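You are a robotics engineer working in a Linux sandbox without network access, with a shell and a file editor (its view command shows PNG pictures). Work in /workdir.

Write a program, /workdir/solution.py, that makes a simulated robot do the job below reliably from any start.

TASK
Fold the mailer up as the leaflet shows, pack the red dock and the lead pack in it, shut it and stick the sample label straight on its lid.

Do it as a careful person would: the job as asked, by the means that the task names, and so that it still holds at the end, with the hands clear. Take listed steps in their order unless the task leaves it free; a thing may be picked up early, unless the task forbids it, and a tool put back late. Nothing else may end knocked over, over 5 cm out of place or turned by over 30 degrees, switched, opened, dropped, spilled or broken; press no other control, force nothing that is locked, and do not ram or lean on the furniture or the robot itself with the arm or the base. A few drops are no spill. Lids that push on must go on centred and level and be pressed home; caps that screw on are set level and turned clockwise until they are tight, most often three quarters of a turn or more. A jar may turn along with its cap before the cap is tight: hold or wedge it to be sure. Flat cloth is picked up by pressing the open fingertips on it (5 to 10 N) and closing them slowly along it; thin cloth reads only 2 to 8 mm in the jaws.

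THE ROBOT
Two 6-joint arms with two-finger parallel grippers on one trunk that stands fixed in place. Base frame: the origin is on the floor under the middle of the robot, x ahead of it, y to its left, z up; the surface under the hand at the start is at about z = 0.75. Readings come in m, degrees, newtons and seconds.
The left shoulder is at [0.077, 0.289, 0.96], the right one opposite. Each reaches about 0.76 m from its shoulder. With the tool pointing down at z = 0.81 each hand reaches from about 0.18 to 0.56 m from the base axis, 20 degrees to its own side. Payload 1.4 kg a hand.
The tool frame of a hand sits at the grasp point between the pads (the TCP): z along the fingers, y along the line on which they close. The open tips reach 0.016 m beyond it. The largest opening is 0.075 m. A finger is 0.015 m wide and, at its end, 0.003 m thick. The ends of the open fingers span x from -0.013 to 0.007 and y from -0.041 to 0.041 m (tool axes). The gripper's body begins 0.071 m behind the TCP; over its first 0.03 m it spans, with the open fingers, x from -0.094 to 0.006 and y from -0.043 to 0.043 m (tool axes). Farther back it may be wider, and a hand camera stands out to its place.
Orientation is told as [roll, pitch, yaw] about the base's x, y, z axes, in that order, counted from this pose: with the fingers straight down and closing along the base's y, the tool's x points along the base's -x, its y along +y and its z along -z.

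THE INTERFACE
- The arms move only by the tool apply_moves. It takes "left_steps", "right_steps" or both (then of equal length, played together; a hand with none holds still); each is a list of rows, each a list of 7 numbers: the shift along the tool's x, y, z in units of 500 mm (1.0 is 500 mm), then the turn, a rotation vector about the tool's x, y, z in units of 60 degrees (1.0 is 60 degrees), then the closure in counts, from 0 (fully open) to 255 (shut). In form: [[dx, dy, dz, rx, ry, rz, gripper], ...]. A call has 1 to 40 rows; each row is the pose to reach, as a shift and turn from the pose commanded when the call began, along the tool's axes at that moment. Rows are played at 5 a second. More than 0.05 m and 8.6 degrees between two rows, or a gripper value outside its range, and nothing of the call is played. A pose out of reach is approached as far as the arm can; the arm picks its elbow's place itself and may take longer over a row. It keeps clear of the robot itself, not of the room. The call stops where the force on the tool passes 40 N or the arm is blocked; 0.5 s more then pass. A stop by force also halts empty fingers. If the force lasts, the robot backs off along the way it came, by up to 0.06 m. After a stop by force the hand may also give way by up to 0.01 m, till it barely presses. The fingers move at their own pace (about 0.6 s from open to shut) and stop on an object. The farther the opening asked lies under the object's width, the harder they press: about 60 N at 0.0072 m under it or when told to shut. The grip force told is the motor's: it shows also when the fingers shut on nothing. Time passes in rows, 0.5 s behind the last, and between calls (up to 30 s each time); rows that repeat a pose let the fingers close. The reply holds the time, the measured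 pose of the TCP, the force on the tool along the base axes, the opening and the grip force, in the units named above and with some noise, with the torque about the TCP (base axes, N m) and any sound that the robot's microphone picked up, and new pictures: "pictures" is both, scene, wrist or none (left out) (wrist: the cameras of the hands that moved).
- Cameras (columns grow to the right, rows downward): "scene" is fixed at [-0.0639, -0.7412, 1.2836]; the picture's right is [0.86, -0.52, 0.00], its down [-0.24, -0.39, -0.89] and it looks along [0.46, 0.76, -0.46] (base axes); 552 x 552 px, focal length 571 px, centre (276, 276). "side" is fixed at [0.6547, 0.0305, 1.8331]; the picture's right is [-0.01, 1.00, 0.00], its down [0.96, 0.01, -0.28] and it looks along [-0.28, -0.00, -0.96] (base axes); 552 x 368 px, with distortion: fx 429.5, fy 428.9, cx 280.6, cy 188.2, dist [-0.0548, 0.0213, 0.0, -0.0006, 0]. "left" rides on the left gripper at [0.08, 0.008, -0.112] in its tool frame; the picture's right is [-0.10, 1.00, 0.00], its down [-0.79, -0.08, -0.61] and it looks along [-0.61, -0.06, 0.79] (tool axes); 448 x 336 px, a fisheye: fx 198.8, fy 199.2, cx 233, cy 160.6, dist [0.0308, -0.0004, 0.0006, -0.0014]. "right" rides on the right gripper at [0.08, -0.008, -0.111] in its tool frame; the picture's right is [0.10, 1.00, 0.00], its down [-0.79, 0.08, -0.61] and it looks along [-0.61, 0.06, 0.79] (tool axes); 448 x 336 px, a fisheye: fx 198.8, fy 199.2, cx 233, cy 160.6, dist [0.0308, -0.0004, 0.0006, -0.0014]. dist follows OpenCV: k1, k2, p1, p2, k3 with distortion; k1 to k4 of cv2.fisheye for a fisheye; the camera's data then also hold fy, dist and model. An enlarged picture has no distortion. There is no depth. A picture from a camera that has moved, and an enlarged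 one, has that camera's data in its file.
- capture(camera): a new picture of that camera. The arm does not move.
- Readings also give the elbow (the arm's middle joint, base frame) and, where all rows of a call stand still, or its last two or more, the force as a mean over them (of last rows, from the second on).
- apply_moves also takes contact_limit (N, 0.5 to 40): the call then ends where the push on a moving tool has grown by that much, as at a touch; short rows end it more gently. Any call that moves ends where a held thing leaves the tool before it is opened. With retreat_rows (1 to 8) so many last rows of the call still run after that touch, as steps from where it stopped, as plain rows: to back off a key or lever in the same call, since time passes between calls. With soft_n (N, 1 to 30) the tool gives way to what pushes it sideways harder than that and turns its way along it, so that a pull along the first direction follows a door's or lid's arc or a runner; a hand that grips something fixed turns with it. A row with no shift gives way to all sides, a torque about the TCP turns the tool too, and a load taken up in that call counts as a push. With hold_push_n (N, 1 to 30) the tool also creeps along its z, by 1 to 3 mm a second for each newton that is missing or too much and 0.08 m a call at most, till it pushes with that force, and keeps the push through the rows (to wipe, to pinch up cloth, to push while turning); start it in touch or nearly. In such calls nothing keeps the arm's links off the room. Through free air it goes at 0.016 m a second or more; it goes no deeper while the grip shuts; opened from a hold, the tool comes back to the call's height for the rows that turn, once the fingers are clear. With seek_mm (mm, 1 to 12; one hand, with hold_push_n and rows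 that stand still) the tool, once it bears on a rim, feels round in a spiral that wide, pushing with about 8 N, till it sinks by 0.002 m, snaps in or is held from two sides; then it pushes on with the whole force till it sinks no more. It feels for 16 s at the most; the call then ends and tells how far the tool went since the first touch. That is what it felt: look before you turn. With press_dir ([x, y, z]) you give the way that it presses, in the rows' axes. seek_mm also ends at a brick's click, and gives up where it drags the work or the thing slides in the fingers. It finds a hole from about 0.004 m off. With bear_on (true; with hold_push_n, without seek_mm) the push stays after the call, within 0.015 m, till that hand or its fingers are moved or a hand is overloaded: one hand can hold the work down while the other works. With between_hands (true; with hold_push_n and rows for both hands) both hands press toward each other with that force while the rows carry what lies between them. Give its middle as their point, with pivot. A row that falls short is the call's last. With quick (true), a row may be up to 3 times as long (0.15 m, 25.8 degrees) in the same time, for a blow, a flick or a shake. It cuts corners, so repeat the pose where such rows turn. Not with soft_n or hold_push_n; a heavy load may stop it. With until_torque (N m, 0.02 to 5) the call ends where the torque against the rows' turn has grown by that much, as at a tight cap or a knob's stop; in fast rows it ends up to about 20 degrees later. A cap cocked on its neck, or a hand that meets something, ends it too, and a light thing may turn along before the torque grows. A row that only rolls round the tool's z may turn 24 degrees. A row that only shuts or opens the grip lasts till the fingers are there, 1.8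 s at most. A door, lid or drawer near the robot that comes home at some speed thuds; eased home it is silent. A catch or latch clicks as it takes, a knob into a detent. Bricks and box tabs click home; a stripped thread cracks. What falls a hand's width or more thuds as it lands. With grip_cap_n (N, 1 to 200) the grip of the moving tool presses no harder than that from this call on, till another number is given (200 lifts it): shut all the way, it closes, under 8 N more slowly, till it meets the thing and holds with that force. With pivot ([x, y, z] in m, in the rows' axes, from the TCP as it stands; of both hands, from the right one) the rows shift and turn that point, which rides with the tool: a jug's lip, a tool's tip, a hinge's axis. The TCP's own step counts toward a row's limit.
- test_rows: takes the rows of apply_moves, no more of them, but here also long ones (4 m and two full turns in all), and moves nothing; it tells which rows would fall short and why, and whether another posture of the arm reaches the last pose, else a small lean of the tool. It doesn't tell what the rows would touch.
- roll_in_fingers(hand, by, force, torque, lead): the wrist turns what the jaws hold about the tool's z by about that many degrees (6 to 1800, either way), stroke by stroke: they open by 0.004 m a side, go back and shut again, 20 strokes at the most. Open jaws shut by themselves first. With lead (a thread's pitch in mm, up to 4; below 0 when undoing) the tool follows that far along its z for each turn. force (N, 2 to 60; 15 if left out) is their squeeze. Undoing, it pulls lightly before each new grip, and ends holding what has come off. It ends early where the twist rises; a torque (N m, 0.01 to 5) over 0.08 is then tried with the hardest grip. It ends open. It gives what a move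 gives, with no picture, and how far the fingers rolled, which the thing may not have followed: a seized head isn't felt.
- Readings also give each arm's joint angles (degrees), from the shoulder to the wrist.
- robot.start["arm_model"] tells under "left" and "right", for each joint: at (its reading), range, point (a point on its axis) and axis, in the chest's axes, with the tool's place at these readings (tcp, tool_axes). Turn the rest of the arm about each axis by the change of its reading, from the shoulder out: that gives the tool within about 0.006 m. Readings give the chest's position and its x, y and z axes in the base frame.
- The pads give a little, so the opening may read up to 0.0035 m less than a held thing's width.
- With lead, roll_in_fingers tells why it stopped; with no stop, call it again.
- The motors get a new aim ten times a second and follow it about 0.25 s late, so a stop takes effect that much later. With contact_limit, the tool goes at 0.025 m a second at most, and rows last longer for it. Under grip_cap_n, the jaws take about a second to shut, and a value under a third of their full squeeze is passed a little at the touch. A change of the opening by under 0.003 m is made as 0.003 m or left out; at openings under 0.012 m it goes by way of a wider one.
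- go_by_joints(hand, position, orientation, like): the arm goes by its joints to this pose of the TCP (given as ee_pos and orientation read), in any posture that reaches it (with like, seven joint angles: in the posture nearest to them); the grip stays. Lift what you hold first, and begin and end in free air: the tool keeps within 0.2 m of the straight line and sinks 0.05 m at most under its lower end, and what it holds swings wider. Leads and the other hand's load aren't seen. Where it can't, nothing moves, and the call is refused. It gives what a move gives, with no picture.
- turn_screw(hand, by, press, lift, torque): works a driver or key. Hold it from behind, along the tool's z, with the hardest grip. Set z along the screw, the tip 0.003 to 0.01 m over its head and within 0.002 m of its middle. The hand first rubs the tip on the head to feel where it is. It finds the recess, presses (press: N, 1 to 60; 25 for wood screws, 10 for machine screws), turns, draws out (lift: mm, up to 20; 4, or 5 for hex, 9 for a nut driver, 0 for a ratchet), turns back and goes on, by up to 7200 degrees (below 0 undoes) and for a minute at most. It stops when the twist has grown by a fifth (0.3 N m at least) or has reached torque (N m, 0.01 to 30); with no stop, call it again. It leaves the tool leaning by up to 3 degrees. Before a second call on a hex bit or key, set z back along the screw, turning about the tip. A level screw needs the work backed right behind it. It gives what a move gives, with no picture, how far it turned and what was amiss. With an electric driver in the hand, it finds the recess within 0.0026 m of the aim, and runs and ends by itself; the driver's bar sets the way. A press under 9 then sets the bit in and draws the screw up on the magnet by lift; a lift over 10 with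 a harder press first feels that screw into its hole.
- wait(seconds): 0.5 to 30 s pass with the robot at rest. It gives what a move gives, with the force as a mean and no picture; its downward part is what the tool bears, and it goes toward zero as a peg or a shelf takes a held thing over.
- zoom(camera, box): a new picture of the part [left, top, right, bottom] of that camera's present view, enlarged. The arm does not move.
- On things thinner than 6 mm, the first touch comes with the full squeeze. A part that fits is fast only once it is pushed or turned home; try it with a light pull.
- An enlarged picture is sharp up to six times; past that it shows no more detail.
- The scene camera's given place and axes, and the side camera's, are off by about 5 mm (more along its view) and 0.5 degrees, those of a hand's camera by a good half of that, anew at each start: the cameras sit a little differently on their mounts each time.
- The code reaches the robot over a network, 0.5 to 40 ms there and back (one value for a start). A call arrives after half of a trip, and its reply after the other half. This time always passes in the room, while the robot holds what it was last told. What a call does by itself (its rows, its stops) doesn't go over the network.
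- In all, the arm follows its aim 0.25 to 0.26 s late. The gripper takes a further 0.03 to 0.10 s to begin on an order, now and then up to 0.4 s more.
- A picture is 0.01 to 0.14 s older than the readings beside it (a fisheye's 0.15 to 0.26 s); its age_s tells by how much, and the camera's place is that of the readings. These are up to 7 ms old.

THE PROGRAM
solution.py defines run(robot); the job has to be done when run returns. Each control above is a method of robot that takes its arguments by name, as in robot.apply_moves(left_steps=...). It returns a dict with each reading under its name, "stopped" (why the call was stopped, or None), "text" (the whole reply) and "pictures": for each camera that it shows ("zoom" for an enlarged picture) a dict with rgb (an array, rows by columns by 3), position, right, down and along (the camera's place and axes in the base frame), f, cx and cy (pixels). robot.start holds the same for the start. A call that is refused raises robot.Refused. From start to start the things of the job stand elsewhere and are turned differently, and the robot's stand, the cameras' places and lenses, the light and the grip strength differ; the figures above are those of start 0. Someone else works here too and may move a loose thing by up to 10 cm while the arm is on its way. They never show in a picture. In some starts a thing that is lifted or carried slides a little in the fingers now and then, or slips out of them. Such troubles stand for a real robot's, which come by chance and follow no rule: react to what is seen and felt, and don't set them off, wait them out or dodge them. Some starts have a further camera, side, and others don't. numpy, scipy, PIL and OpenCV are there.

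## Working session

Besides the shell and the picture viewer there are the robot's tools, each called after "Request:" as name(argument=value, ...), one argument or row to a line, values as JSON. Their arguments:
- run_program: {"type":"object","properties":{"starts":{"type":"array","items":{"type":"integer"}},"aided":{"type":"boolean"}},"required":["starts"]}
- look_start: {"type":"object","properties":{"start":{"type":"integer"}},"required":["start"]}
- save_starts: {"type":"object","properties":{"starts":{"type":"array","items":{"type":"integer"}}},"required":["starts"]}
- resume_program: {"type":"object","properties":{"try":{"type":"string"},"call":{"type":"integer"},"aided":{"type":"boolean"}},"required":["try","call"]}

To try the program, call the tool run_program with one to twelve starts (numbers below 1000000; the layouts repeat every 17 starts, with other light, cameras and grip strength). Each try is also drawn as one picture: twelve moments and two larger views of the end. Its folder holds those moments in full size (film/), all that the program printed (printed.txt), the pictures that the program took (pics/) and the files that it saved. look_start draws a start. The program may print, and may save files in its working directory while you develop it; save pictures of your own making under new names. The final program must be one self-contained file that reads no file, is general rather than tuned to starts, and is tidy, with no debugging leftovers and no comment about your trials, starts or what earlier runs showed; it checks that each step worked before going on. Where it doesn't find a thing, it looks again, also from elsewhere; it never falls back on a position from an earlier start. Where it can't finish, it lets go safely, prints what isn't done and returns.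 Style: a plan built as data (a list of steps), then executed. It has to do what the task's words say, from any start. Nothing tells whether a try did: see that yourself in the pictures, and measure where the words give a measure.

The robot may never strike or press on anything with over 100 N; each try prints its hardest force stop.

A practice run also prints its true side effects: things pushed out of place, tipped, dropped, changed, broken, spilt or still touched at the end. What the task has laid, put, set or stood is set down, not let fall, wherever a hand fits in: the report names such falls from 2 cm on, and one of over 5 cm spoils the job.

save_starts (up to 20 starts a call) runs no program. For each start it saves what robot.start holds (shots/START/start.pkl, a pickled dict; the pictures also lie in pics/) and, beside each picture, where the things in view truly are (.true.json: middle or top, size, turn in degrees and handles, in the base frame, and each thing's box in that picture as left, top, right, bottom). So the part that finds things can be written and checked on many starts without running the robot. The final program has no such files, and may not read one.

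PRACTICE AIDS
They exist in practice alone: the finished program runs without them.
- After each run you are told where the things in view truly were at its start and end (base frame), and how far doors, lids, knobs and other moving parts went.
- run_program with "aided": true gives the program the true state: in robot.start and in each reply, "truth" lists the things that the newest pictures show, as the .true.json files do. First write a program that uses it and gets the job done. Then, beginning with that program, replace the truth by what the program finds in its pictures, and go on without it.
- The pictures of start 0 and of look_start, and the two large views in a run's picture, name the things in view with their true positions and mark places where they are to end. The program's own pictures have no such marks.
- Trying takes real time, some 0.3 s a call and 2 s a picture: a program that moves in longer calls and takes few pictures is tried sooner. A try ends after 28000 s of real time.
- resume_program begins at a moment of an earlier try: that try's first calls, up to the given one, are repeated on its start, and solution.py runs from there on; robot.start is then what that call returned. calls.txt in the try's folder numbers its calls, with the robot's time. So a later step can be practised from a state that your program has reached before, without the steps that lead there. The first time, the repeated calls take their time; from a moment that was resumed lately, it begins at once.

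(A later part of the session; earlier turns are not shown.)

```bash
cd /workdir && sed -n 1,300p src/i_fold.py
```

```text
# ---------------------------------------------------------------- folding
HOLD_N, SCOOP_GAP = 20.0, 0.05
ANY_WAY = np.diag([25.0, 25.0, 55.0])


def panel_pose(room, panel, folds=None):
    return panel_poses(np.eye(4), {**room.folds, **(folds or {})})[panel]


def sprung(folds, kept=0.5):
    """The folds once the hand has let go."""
    return {name: np.sign(a) * np.clip(abs(a) - 22, 0, kept * abs(a)) for name, a in folds.items()}


def at_ease(arm, frame, point, lean=0.45):
    """Axes, in that frame, of a hand that points down and away from its shoulder."""
    outward = unit((apply(frame, point) - CHAIN[arm.hand][0][0]) * [1, 1, 0]) @ frame[:3, :3]
    return pointing(lean * outward - EZ, -outward)


def bearing(stroke, arm, point, axes, force, freedom, slide=()):
    """One hand's shut fingertips press down on a point during the other one's stroke."""
    states, tips = [k['folds'] for k in stroke.keys], dict(point=point, axes=axes)
    parts = ([key(back=0.07, **tips), key(back=0.008, step=0.014, **dict(tips, point=point + 0.1 * point[2] * EZ))],
             [key(push=-1.5 * EZ, step=0.002, **tips), key(push=-force * EZ, **tips)],
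             [key(push=-force * EZ, folds=folds, **tips) for folds in states[stroke.works:stroke.leaves][::-2][:3]],
             [key(push=-1.5 * EZ, folds=states[-1], **tips), key(back=0.07, step=0.015, folds=states[-1], **dict(tips, point=point + 0.3 * point[2] * EZ))])
    return Stroke(arm, stroke.frame, parts, (freedom, ()), ('bench', *(name for name in NAMES if point[2] > 0.03 and arm.hand in name)), slide)


def holding(rig, centre=(0, 0), play=(12, 20), force=HOLD_N):
    """The other hand presses the flat card on the bench during a stroke; centre's y counts toward that hand."""
    def hold(stroke):
        arm = rig.other(stroke.arm)
        point = mm(centre[0], arm.s * centre[1], 1.6)
        return bearing(stroke, arm, point, at_ease(arm, rig.room.M, point), force, ANY_WAY, [mm(play[0], 0, 0), mm(0, play[1], 0)])
    return hold


def perform(rig, strokes, holds, dwell=0, finish=None):
    """One hand holds the mailer down while the other plays the best of the strokes."""
    stroke, hold = plan_pair(rig.room, strokes, holds)
    arm, tight = stroke.arm, max(stroke.tight, hold.tight)
    if make_room(rig, strokes, tight):
        return
    if tight > 0.9:
        why(stroke, rig.room, Sweep(hold.bodies())), why(hold, rig.room, Sweep(stroke.bodies()))  # DEV
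        raise NoRoom('there is no room for both hands')
    rig.room.worked, rig.room.carried = stroke.keys[-1]['folds'], 0
    rig.room.tried[stroke.kind] += stroke.kind is not None
    rig.clear_way(arm, hold.bodies())
    hold.come(rig)
    hold.meet(rig)
    try:
        stroke.begin(rig)
        if not stroke.work(rig):
            raise Trouble('the %s hand lost its way' % arm.hand)
        if dwell:
            rig.wait(dwell)
        if finish:
            finish(stroke, hold)
        stroke.leave(rig)
        rig.flush()
    except Trouble:
        if hold.arm.at_work and gap(hold.arm.pose, hold.poses()[hold.works - 1])[0] < 0.03:
            hold.play(rig, hold.works - 1, hold.works)
            rig.flush()
        draw_back(rig, arm)
        raise
    rig.room.folds.update(rig.room.worked)
    hold.leave(rig)


def draw_back(rig, arm):
    rig.move(arm, arm.goal, None if arm.load else min(arm.width + 0.016, OPEN))
    rig.rise(arm, 0.065)
    arm.at_work = False
    rig.flush()


def play_alone(rig, stroke, dwell=0):
    log('   plan', stroke.arm.hand, round(stroke.tight, 2), stroke.x.round(1))  # DEV
    rig.clear_way(rig.other(stroke.arm), stroke.bodies())
    stroke.begin(rig)
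    worked = {name: a for name, a in stroke.keys[-1]['folds'].items() if name != 'floor'}
    rig.room.worked = {**rig.room.worked, **worked}
    stroke.work(rig)
    if dwell:
        rig.wait(dwell)
    stroke.leave(rig)
    rig.room.folds.update(worked)


def perform_alone(rig, strokes, dwell=0):
    stroke = best_of(strokes, rig.room)
    if not make_room(rig, strokes, stroke.tight):
        play_alone(rig, stroke, dwell)
        rig.room.carried = 0


def scooping(arm, room, panel, edge, inward, moments, slide=()):
    """One pad meets a panel's edge and carries it up, with the other finger over the card.

    A moment gives the folds, how far the edge has climbed the pad, and the push along the card and across it."""
    along, foot, strokes = np.cross(EZ, inward), edge * [1, 1, 0], []
    start = apply(panel_pose(room, panel), foot)
    gained = np.clip(start[2], 0, 0.01)
    start, down = start - gained * EZ, (-2.0 if start[2] < 0.012 else 0.0) * EZ
    for s in (1, -1):
        axes = pointing(np.tan(np.radians(3.3)) * inward - EZ, s * along)
        pad, before, work = dict(axes=axes, opening=SCOOP_GAP, finger=-np.sign(axes[:, 1] @ inward), half=PAD), start - 0.008 * inward, []
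        for folds, climb, push, lift in moments:
            T = panel_pose(room, panel, folds)
            point, share = apply(T, foot) - max(climb / 1000, gained) * EZ, np.clip(2 * T[:3, 2] @ inward - 0.8, 0, 1)
            work.append(key(point, push=T[:3, :3] @ (push * inward + lift * EZ), folds=folds, share=share, ways=T[:3, 2],
                            step=np.interp(point[2], [0.016, 0.04], [0.002, 0.008]), **pad))
        after = dict(pad, point=apply(panel_pose(room, panel, sprung(folds)), foot) - 0.012 * inward, share=share, folds=sprung(folds))
        parts = ([key(before, back=0.045, **pad), key(before + 0.008 * EZ, step=0.012, **pad)],
                 [key(before, push=down, step=0.002, feel=[EZ] * bool(down.any()), **pad)]
                 + [key(start, push=min(push, moments[0][2]) * inward + down, step=0.003, **pad) for push in (3.5, 3.5, 4.5, 5.5)]
                 + [key(start, push=moments[0][2] * inward + down, feel=[EX, EY], **pad)],
                 work, [key(back=-0.004, **after), key(back=0.03, step=0.014, **after)])
        strokes.append(Stroke(arm, room.M, parts, ([15 * inward], [20 * inward, 12 * along, 8 * EZ]), ('bench', panel), slide, 0.04))
        strokes[-1].price[0], strokes[-1].kind = 0.03 + 0.3 * (gained < 0.003), (panel, *edge, s * (panel != 'front'))
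    return strokes


def arc(creases, rest, peak, lift):
    """The moments of a scoop about creases that bend together. A flat panel is only kinked: friction alone carries its edge."""
    if rest < 2.8:
        return [(dict.fromkeys(creases, a), 0, max(3.0 + 0.085 * lift * a, 6), lift * a / 20) for a in (6, 13, 20, 27)]
    angles = [a for a in (14, 25, 40, 56, 72, 90) if rest + 4 < a < peak - 6] + [peak]
    return [(dict.fromkeys(creases, a), np.interp(a, [45, 90], [0, 10]), np.interp(a, [25, 60], [1.2 + lift, 0]),
             lift * min(1, (a - rest) / 26)) for a in angles]


def kinked_wings(rig):
    """The arms on whose side the wing has a kink, else both."""
    return [arm for arm in rig.arms.values() if rig.room.folds['wing ' + arm.hand] > 2.8] or list(rig.arms.values())


def scoop_wing(rig, arms, peak=70):
    room = rig.room
    strokes = [stroke for arm in arms for wing in ['wing ' + arm.hand] for stroke in
               scooping(arm, room, wing, mm(174, arm.s * 128.1, 0), -arm.s * EY, arc([wing], room.folds[wing], peak, 1.7), [mm(3, 0, 0)])]
    perform(rig, strokes, holding(rig, (155, 15)))


def raise_front(rig, peak=90):
    """Where the front edge is out of reach, a wing is lifted first, as a handle to move the blank by."""
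    room = rig.room
    moments = arc(['front'], room.folds['front'], peak, 2.8)
    strokes = [stroke for arm in rig.arms.values()
               for stroke in scooping(arm, room, 'front', mm(-LID_X, arm.s * 36, 0), EX, moments, [mm(0, 8, 0)])]
    try:
        perform(rig, strokes, holding(rig, (12, 0)))
    except NoRoom:
        scoop_wing(rig, kinked_wings(rig))


def lift_wing(rig):
    """Lifts the wing on the side that has more room for raising the back wall."""
    room, choices = rig.room, []
    if room.wing_arm and not room.carried:
        return scoop_wing(rig, [rig.arms[room.wing_arm]])
    for arm in kinked_wings(rig):
        later = copy.copy(room)
        later.folds = {**room.folds, 'wing ' + arm.hand: 36}
        strokes = back_strokes(arm, later)
        M, lowest, staying = best_place(later, strokes, best_of(strokes, later).tight)
        better = lowest + 2 + 3 * room.carried < staying and room.carried < 2
        choices.append((lowest + 2 if better else staying, better, M, arm))
    _, better, M, arm = min(choices, key=lambda choice: choice[0])
    if better:
        carry(rig, M)
    else:
        room.wing_arm = arm.hand
        scoop_wing(rig, [arm])


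def kink_side(rig, side):
    room, s, creases = rig.room, SIDE[side], ['top ' + side, 'inner ' + side]
    moments = [(dict(zip(creases, folds)), 0, push, lift) for folds, push, lift in [((6, 6), 5.6, 0.6), ((13, 13), 5.6, 1.1), ((15, 24), 6.2, 1.4), ((14, 40), 5.5, 1.2)]]
    strokes = [stroke for x in (-24, 24) for stroke in
               scooping(rig.arms[side], room, creases[1], mm(x, s * 211.6, 0), -s * EY, moments, [mm(3, 0, 0)])]
    perform(rig, strokes, holding(rig, (0, 15), (5, 20)))


def pinching(arm, room, panel, point, inward, moments, turn, ending=None, first=None, opening=0.024):
    """The pads take a panel by its faces, from its edge, and lead it through the moments (folds, push, way).

    They meet it as if it had the first folds, and lead it on through the folds of the ending before they let go."""
    if ending is None:
        rest = sprung(moments[-1][0], 0.58)
        ending = [{name: (a + rest[name]) / 2 for name, a in moments[-1][0].items()}, rest]
    strokes, after, fingers = [], {panel: room.folds[panel], **ending[-1]}, rot(EZ, turn) @ inward
    for s in (1, -1):
        def at(state, **more):
            return key(point, pointing(fingers, s * np.cross(EZ, fingers)), half=NO_PUSH, toward=inward, moved=panel_pose(room, panel, state), **more)
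        parts = ([at(first, opening=opening, back=back) for back in (0.06, 0.0)],
                 [at(first, folds=first, feel=feel) for feel in ((), (), (), np.eye(3))],
                 [at(folds, folds=folds, push=push * way, ways=way) for folds, push, way in moments],
                 [at(folds, folds=folds) for folds in ending] + [at(after, folds=after, opening=0.024, back=back, step=0.01) for back in (0.0, 0.0, 0.06)])
        strokes.append(Stroke(arm, room.M, parts, ([12 * EZ], ()), (panel,), (), 0.06))
    return strokes


def back_strokes(arm, room, peak=151, lid=-97):
    angles = [a for a in (8, 25, 50, 75, 98, 120, 138) if room.folds['back'] + 4 < a < peak - 6] + [peak]
    moments = [({'back': a, 'lid': min(room.folds['lid'], np.interp(a, [20, peak], [0, lid]))}, np.interp(a, [0, 45], [0, 4.5]), rot(-EY, a) @ EZ)
               for a in angles]
    return pinching(arm, room, 'wing ' + arm.hand, mm(170, arm.s * 102, 0.8), -arm.s * EY, moments, 25 * arm.s)


def raise_back(rig):
    """A lifted wing is the handle that leads the lid, and with it the back wall."""
    arm = max(rig.arms.values(), key=lambda arm: rig.room.folds['wing ' + arm.hand])
    perform(rig, back_strokes(arm, rig.room), holding(rig, (-28, 20), (4, 20)), dwell=16)


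def on_face(room, panel, spot, folds):
    """The part of a key that puts the fingers against a panel's outer face."""
    T = panel_pose(room, panel, folds)
    return dict(point=apply(T, spot), toward=T[:3, 2], against=PANEL_SLABS[list(PANELS).index(panel)] @ inv(T))


def pressing(arm, room, panel, spot, peak, force, axes, slide=(), reach=0.07, freedom=1.0, lead=15, beside=()):
    """The shut fingers, turned like axes(angle), push a standing panel at spot(angle) round its crease, to the peak angle and back."""
    rest = room.folds[panel]
    after = {panel: max(rest, 0.58 * peak)}

    def at(angle, **more):
        return key(axes=axes(angle), share=np.clip((angle - rest) / (peak - rest), 0, 1), **on_face(room, panel, spot(angle), {panel: angle}), **more)
    work = []
    for angle in np.linspace(rest, peak, int((peak - rest) / 22) + 2)[1:]:
        way = panel_pose(room, panel, {panel: angle})[:3, 2]
        work.append(at(angle, folds={panel: angle}, push=force * np.interp(angle - rest, [0, 20, 100], [0, 0.5, 1]) * way, ways=way))
    clear = after[panel] - 22
    parts = ([at(rest - lead, back=0.07), at(rest - lead, back=0.035, step=0.014), at(rest - lead, step=0.01)], [], work,
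             [at(a, folds={panel: max(a, after[panel])}, step=0.01) for a in np.linspace(peak, clear, 4)[1:]]
             + [at(clear, folds=after, back=0.06, step=0.014)])
    return Stroke(arm, room.M, parts, (freedom * ANY_WAY, 0.5 * ANY_WAY), (panel, *beside), slide, reach)


def overfold_front(rig, peak=147):
    room = rig.room
    strokes = [pressing(arm, room, 'front', lambda angle: mm(np.interp(angle, [28, 42], [-111, -101]), arm.s * 38, 0), peak, 3.6,
                        lambda _: at_ease(arm, room.M, mm(-60, 0, 0), 0.6), [mm(0, 8, 0)]) for arm in rig.arms.values()]
    perform(rig, strokes, holding(rig, (32, 0), (4, 28), 14), dwell=15)


def fold_ear(rig, end, side, peak=152):
    """The ear is pushed low down and with the very tips, which leaves its wall standing."""
    room, s, arm, ear = rig.room, SIDE[side], rig.arms[side], end + ' ear ' + side
    strokes = []

    def spot(angle):
        raised = 31 * np.sin(np.radians(angle)) * np.cos(np.radians(room.folds['back']))
        return mm(max(74 - raised, 65) if end == 'back' else -66, s * np.interp(angle, [-20, 20], [118, 112]), 0)
    for swing in (-1, 0, 1):
        def axes(angle):
            fingers, toward = unit([0.2, -s * np.interp(angle, [20, 110], [0.9 if end == 'back' else 0.4, 0.3]), -1]), panel_pose(room, ear, {ear: angle})[:3, 2]
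            fingers += max(0, np.interp(angle, [0, 60], [0.1, 0.42]) - fingers @ toward) * toward
            return pointing(fingers, rot(EZ, swing * np.interp(angle, [30, 140], [20, 70])) @ -EX)
        strokes.append(pressing(arm, room, ear, spot, peak, 0.45, axes, reach=0.025, freedom=0.5, lead=11))
    perform(rig, strokes, holding(rig, (0, 30), (5, 15), 14), dwell=8)


def righting(arm, room, end):
    """Pressing an ear down on the floor stands its wall upright."""
    ear, spot, strokes = end + ' ear ' + arm.hand, mm(112 if end == 'back' else -112, arm.s * 95, 0.8), []
    for camera in (EY, -EY):
        def at(angle, **more):
            axes = pointing(at_ease(arm, room.M, spot * [0.3, 0.8, 0], 0.25)[:, 2], camera)
            return key(apply(panel_pose(room, ear, {end: angle}), spot), axes, half=NO_PUSH, folds={end: angle}, **more)
        parts = ([at(room.folds[end], back=0.045), at(room.folds[end], back=0.01)], [], [at(92, push=-4.5 * EZ, step=0.003)],
                 [at(85), at(85, back=0.045)])
        strokes.append(Stroke(arm, room.M, parts, ([12 * EX, 8 * EY, 20 * EZ], ()), (ear,)))
    return strokes


def right_wall(rig, end):
    rig.room.righted[end] += 1
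    perform_alone(rig, [stroke for arm in rig.arms.values() for stroke in righting(arm, rig.room, end)], dwell=8)


def tip_back(rig):
    """The fingers lie across the front wall's top edge and bring it down."""
    room, strokes = rig.room, []
    tilts = blend(room.folds['floor'], np.eye(4), [0, 0.3, 0.6, 0.9])
    for arm in rig.arms.values():
        for camera in (EX, -EX):
            def at(D, height, **more):
                edge = apply(panel_pose(room, 'front', {'floor': D}), mm(-LID_X, 45 * arm.s, 0))
                return key(edge + height * EZ, pointing([0.6, -0.55 * arm.s, -0.55], camera), back=-0.022, half=NO_PUSH, folds={'floor': D}, **more)
            parts = [at(tilts[0], 0.06), at(tilts[0], 0.035)], [], [at(D, 0.01) for D in tilts], [at(np.eye(4), 0.07)]
            strokes.append(Stroke(arm, room.M, parts, (np.diag([7, 7, 12]), ()), NAMES, reach=0.07))
    try:
        play_alone(rig, best_of(strokes, room))
    finally:
```

```bash
cd /workdir && sed -n 300,541p src/i_fold.py
```

```text
    finally:
        del room.folds['floor']


def from_above(room, panel, spot, camera, lean, folds=None):
    """The part of a key that puts a standing panel between the pads, leaning in its plane."""
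    T = panel_pose(room, panel, folds)
    along = unit(np.cross(EZ, T[:3, 2]))
    along *= np.sign(along @ camera)
    return dict(point=apply(T, spot), axes=pointing(along * (along @ lean) - unit(EZ - T[2, 2] * T[:3, 2]), along), half=NO_PUSH, folds=folds)


def handles(rig):
    """The raised panels that a hand can move the mailer by."""
    return [(arm, panel, spot) for arm in rig.arms.values()
            for panel, spot, least in (('front', mm(-96, arm.s * 28, 0.8), 35), ('wing ' + arm.hand, mm(170, arm.s * 104, 0.8), 26))
            if not arm.load and rig.room.folds[panel] > least and rig.room.folds['lid' if panel == 'front' else 'back'] < 15]


def freeing(room):
    """The first move of a mailer whose edge may lie under the tray: straight away from it, or the tray would swing along."""
    rim = placed_edges(all_poses(room.M, room.folds), slice(None))[0]
    if 'tray' not in room.things or (apart := slab_distances(room.things['tray'][None], rim)[0]).min() > 0.006:
        return []
    return [shift(0.018 * unit((rim[apart.argmin()] - room.places['tray'][:3, 3]) * [1, 1, 0]) @ room.M[:3, :3])]


def carry(rig, M):
    """Slides the mailer to another place, or as far toward it as a hand reaches."""
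    room = rig.room
    room.carried, room.righted, first = room.carried + 1, Counter(), freeing(room)
    for share in (1, 0.6, 0.3):
        moves, strokes = [*first, *blend(first[0] if first else np.eye(4), inv(room.M) @ M, [share / 2, share])], []
        for arm, panel, spot in handles(rig):
            crease = PANELS[panel][2]
            for camera in (crease, -crease):
                pads = from_above(room, panel, spot, camera, at_ease(arm, room.M, spot, 0.3)[:, 2])
                there = dict(pads, moved=moves[-1], folds={'floor': moves[-1]})
                parts = ([key(opening=0.024, back=back, **pads) for back in (0.06, 0.0)], [key(**pads)] * 4,
                         [key(ways=[EX, EY], **dict(pads, moved=D, folds={'floor': D})) for D in moves],
                         [key(**there)] + [key(opening=0.024, back=back, step=0.01, **there) for back in (0.0, 0.0, 0.06)])
                strokes.append(Stroke(arm, room.M, parts, ([15 * panel_pose(room, panel)[:3, 2]], ()), (panel,), reach=0.04))
        if (stroke := best_of(strokes, room)).tight < 0.85:
            break
    play_alone(rig, stroke)
    room.M = room.M @ moves[-1]


def from_shoulders(M):
    """How far the mailer lies from the farther shoulder."""
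    return np.max([norm((M[..., :3, 3] - CHAIN[hand][0][0])[..., :2]) for hand in SIDE], 0)


def unease(room, places):
    """How badly the mailer lies at each place (x, y, yaw): near things, also on its way there, off the bench or out of reach. Its flaps may overhang if they must."""
    rim, feet = placed_edges(all_poses(np.eye(4), room.folds), slice(None, None, 2))[0], [mm(-FLOOR_X, 0, 0), mm(0, FLOOR_Y, 0), mm(0, -FLOOR_Y, 0)]
    fixtures, here, M = np.array([BODY['trunk'], *room.things.values()]), np.r_[room.M[:2, 3], yaw_of(room.M)], flat_pose(*places.T)

    def from_things(places):
        return slab_distances(fixtures, apply(flat_pose(*places.T), rim[None])).min((0, 2))
    near_here = 0.022 - from_things(here[None])[0]
    apart = np.min([from_things(places)] + [from_things(here + t * (places - here)) + max(near_here - 0.025 * t, 0) for t in (0.15, 0.3, 0.5, 0.75)], 0)
    off_bench, in_doubt = ((0.018 - (room.free_bench(apply(M, rim[None]), or_air) + 0.3 * rim[:, 2]).min(1)) / 0.005 for or_air in (False, True))
    lacking = [(0.022 - apart) / 0.008, (0.01 - apart) / 0.002, np.maximum(np.minimum(off_bench, 3), in_doubt),
               (0.025 - room.free_bench(apply(M, [feet])).min(1)) / 0.005, (from_shoulders(M) - 0.6) / 0.02]
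    return (np.maximum(lacking, 0) ** 2).sum(0)


def shove_blank(rig):
    """A pad pushes a blank that lies out of one hand's reach toward that hand, by the end of a flap. Then it has to be found anew."""
    room, arm, strokes = rig.room, nearest_arm(rig, rig.room.M), []
    inward = -arm.s * EY
    moves = shift(np.arange(0.03, 0.15, 0.005)[:, None] * (inward + 0.15 * EX))
    move = moves[(unease(room, np.c_[(room.M @ moves)[:, :2, 3], yaw_of(room.M @ moves)]) + 200 * from_shoulders(room.M @ moves)).argmin()]
    for camera in (EX, -EX):
        axes = pointing(0.06 * inward - EZ, camera)

        def at(outside, height, **more):
            return key(mm(18, arm.s * (211.6 + outside), height), axes, SCOOP_GAP, finger=-np.sign(axes[:, 1] @ inward), half=PAD, **more)
        parts = ([at(8, 45), at(8, 8, step=0.012)], [at(8, 0, push=-2 * EZ, step=0.002, feel=[EZ])],
                 [at(0, 0, push=2.5 * (inward - EZ), moved=D, step=0.004) for D in (np.eye(4), move)], [at(8, 0, moved=move), at(8, 45, moved=move)])
        strokes.append(Stroke(arm, room.M, parts, ([8 * inward, 15 * EZ], ()), ('bench',)))
    play_alone(rig, best_of(strokes, room))
    log('   shoved', move[:2, 3], tstr(rig.reply))  # DEV
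    room.M = None


def best_place(room, strokes, tight, also=(), leeway=1.0):
    """Where the mailer lies free and one of the strokes has room, and also one of each further list, near where both hands work at ease.

    Gives that place, its cost, and the cost of staying so tight."""
    middle, scale = [*room.middle, 0], leeway * np.array([0.04, 0.05, 8])
    here = (np.r_[room.M[:2, 3], yaw_of(room.M)] - middle) / scale

    def place(X):
        return flat_pose(*(middle + scale * X[..., :3]).T)

    def cramped(stroke, X, choices):
        landings = [room.free_bench(apply(place(X), k['point'])) for k in stroke.keys if len(k['feel']) == 1]
        off_bench = sum(np.maximum((0.012 - landing) / 0.005, 0) ** 2 for landing in landings)
        return 20 * stroke.tightness(choices, room, moves=place(X) @ inv(room.M)).max(0) ** 2 + off_bench

    def lying(X):
        further = sum(np.min([cramped(stroke, X, np.tile(stroke.x, (len(X), 1))) for stroke in group], 0) for group in also)
        return unease(room, middle + scale * X) + 20 * np.log1p((X ** 2).sum(1) / 20) + further

    def improved(stroke, x):
        """Searches the place alone, the stroke's free turns alone, and then both."""
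        for free, spread in ((np.arange(len(x)) < 3, 1.5), (np.arange(len(x)) >= 3, 0.9), (1, 0.4)):
            def cost(changes):
                X = x + free * changes
                return lying(X[:, :3]) + cramped(stroke, X, X[:, 3:]) + 10 * X[:, 3:] ** 2 @ stroke.price
            lowest, change = search(cost, len(x), count=18, rounds=3, spread=spread)
            x = x + free * change
        return lowest, stroke, x
    first = search(lying, 3, here / 2, count=20, rounds=4, spread=1.5)[1]
    found = [(0, stroke, np.r_[first, stroke.x / 2]) for stroke in strokes]
    for enough in (5, 8, 14, np.inf):
        found = sorted((improved(stroke, x) for _, stroke, x in found), key=lambda result: result[0])[:2]
        lowest, _, x = found[0]
        if lowest < enough:
            break
    log('   place', round(lowest, 1), round(lying(here[None])[0], 1), round(tight, 2), place(x)[:2, 3], round(yaw_of(place(x))))  # DEV
    return place(x), lowest, lying(here[None])[0] + 20 * tight ** 2


def make_room(rig, strokes, tight):
    """Moves the mailer to where the strokes are less tight. False if it lies well enough, or as well as it can."""
    if tight < (0.9 if rig.room.placed else 0.6) or rig.room.carried >= 2 or not handles(rig):
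        return False
    M, lowest, staying = best_place(rig.room, strokes, tight if tight > 0.9 else min(stroke.tight for stroke in strokes))
    if better := lowest < staying - 1.5 and max(np.divide(gap(M, rig.room.M), (0.012, 4))) > 1:
        carry(rig, M)
    return better


def side_folds(side, outer, rolled):
    top = max(12, rolled - 125)
    return {'outer ' + side: outer, 'top ' + side: top, 'inner ' + side: rolled - top}


# Lifting a side: the outer wall's angle, both upper creases', the hand's lean outward, the opening (mm), and the push inward and upward.
LIFTING = [(4, 60, 32, 0, 0.9, 1.6), (26, 56, 32, 0, 0.6, 1.2), (50, 54, 34, 30, 0.4, 0.8), (72, 54, 38, 64, 0.3, 0.2), (86, 60, 40, 64, 0.6, -0.8)]
# Rolling it in: both upper creases, the outer fingertip's height, the hand's lean outward and toward the robot, the opening, and the push.
ROLLING = [(73, 50, 32, 23, 58, 1.5, -1.6), (91, 49, 20, 24, 52, 1.8, -2), (112, 43, 10, 27, 46, 1.8, -2.2),
           (137, 30, 5, 31, 36, 1.6, -2.4), (157, 17, 0, 35, 26, 1.2, -2.4), (180, 16, 0, 36, 2, 1.2, -2)]
PALM = mm(5, 0, -76)


def rolling(arm, room, side):
    """One finger gets under the kinked side flap and lifts it. The other one then keeps the outer wall up while the jaws roll the flap in.

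    They squeeze the inner wall against the ears, where the slot is, and the palm presses the tab home."""
    s, inner = SIDE[side], 'inner ' + side
    outer, rolled, inward = room.folds['outer ' + side], room.folds['top ' + side] + room.folds[inner], -s * EY
    home = dict.fromkeys(side_folds(side, 90, 180), 90.0)

    def axes(outward, backward):
        return rot(-s * EX, outward) @ rot(-EY, backward) @ DOWN

    def lifting(a, b, outward, opening, push, lift):
        folds, r = side_folds(side, a, max(b, rolled + 22)), np.interp(rolled, [35, 60], [44, 32])
        return key(axes=axes(outward, 23), opening=opening / 1000, finger=-s, half=PAD, folds=folds, push=push * inward + lift * EZ,
                   ways=[inward, EZ], share=1 - a / 90, **on_face(room, inner, mm(0, s * (INNER_Y + r), 0), folds))

    def backing(a, b, height, outward, backward, opening, push, lift):
        folds, x = side_folds(side, a, b), np.interp(backward, [23, 38], [0, 18])
        return key(axes=axes(outward, backward), opening=opening / 1000, finger=s, half=PAD, folds=folds, push=push * inward + lift * EZ,
                   ways=[inward, EZ][int(a > 86):], **on_face(room, 'outer ' + side, mm(x, s * (TOP_Y - 64 + height), 0), folds))

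    def astride(y, z, opening, out=0.0, down=0.0, **more):
        push = np.r_[-out * inward - down * EZ, np.cross(axes(0, 38) @ PALM, -down * EZ)]
        return key(mm(18, s * y, z), axes(0, 38), opening, push, home, -s, NO_PUSH, **more)
    if outer > 30 and rolled > 60:
        behind = dict(backing(outer - 8, rolled, 48, 44, 23, 58, 0, 0), folds={})
        parts = [[dict(behind, back=0.06)], [dict(behind, back=0.01)],
                 [dict(backing(a, rolled, 50, 44, 23, 58, push, 0), ways=inward[None])
                  for a, push in ((56, 0.7), (70, 1.5), (82, 2), (88, 2.2), (88, 2.2)) if a > min(outer, 90) - 8]]
    else:
        edge = apply(panel_pose(room, inner), mm(0, s * 213, 0))
        low = dict(axes=axes(30, 23), point=edge - min(edge[2], max(0.019, edge[2] / 2)) * EZ, share=1)
        before, down = dict(low, point=low['point'] - 0.012 * inward), (-1.5 if edge[2] < 0.018 else 0.0) * EZ
        parts = [[key(back=0.06, **before), key(back=0.012, step=0.012, **before)],
                 [key(push=down, step=0.005, **before), key(push=down + inward, **dict(low, point=low['point'] + 0.018 * inward))],
                 [lifting(*row) for row in LIFTING if row[0] > outer]]
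    firm = np.interp(max(room.folds['front'], room.folds['back']), [79, 87], [0.3, 1])      # only upright walls stop the outer wall
    parts[2] += [backing(90, *row, firm * push, lift) for *row, push, lift in ROLLING]
    parts[2] += [astride(77, z, 0.002, out, down, step=0.002, squeeze=8) for z, out, down in [(15, 0, 0), (10, 0, 6), (9, 0, 16), (9, 0, 26)]]
    parts.append([astride(*row, step=0.012) for row in [(72, 14, 0.013), (66, 22, 0.026), (66, 90, 0.026)]])
    return Stroke(arm, room.M, parts, ((), [15 * EY, 3 * EX, 10 * EZ]), ('bench', 'front ear ' + side, 'back ear ' + side, *home), (), 0.11)


def gripping_front(rig, force=14):
    """The other hand takes the front wall from above and bears down on it during a stroke."""
    def hold(stroke):
        room, arm, holds, states = rig.room, rig.other(stroke.arm), [], [k['folds'] for k in stroke.keys]
        for camera in (EY, -EY):
            def at(folds=None, **more):
                return key(**from_above(room, 'front', mm(-94, arm.s * 36, 0.8), camera, -0.5 * arm.s * EY, folds), **more)
            parts = ([at(opening=0.024, back=back) for back in (0.04, 0.0)], [at()] * 4 + [at(push=-force * EZ)],
                     [at(folds, push=-force * EZ) for folds in states[stroke.works:stroke.leaves][::-4]],
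                     [at(states[-1])] + [at(states[-1], opening=0.024, back=back, step=0.01) for back in (0.0, 0.0, 0.04)])
            holds.append(Stroke(arm, room.M, parts, ([12 * panel_pose(room, 'front')[:3, 2]], ()), ('front',), [mm(0, 6, 0)], 0.04))
        return best_of(holds, room, Sweep(stroke.bodies()))
    return hold


def roll_side(rig, side):
    """The palm presses again and again till the tab clicks. While no side holds them, the other hand stands the back and the front wall up for it."""
    room, clicks = rig.room, rig.clicks
    if side in rolled_in(room.folds) and room.tried['roll in the %s wall' % side] > 1:
        return room.clicked.add(side)

    def press_again(stroke):
        stroke.play(rig, stroke.leaves - 4, stroke.leaves)
        rig.wait(2)
        log('    again any', ang(rig, *room.worked), ang(rig, *WATCH))  # DEV

    def press_home(stroke, hold):
        room.folds.update(room.worked)
        for end in 2 * sorted(('back', 'front'), key=room.folds.get):
            if rig.clicks == clicks and room.clicked:
                press_again(stroke)
            elif rig.clicks == clicks:
                prop = best_of(righting(hold.arm, room, end), room, Sweep(stroke.bodies()[:, stroke.leaves - 4:stroke.leaves]))
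                stroke.play(rig, stroke.leaves - 2, stroke.leaves - 1)
                hold.leave(rig)
                prop.begin(rig)
                stroke.play(rig, stroke.leaves - 3, stroke.leaves - 2)
                prop.work(rig)
                press_again(stroke)
                prop.leave(rig)
    try:
        perform(rig, [rolling(rig.arms[side], room, side)], gripping_front(rig) if room.clicked else holding(rig, (-5, 38), (12, 10), 16), 1, press_home)
    finally:
        rig.squeeze = FULL_SQUEEZE
        if rig.clicks > clicks:
            room.clicked.add(side)
            room.folds.update({'front ear ' + side: 90.0, 'back ear ' + side: 90.0, 'front': 89.0, 'back': 89.0})
        elif 'outer ' + side in room.worked:
            room.folds.update(zip(room.worked, (50, 30, 72)))
            room.righted.clear()
```

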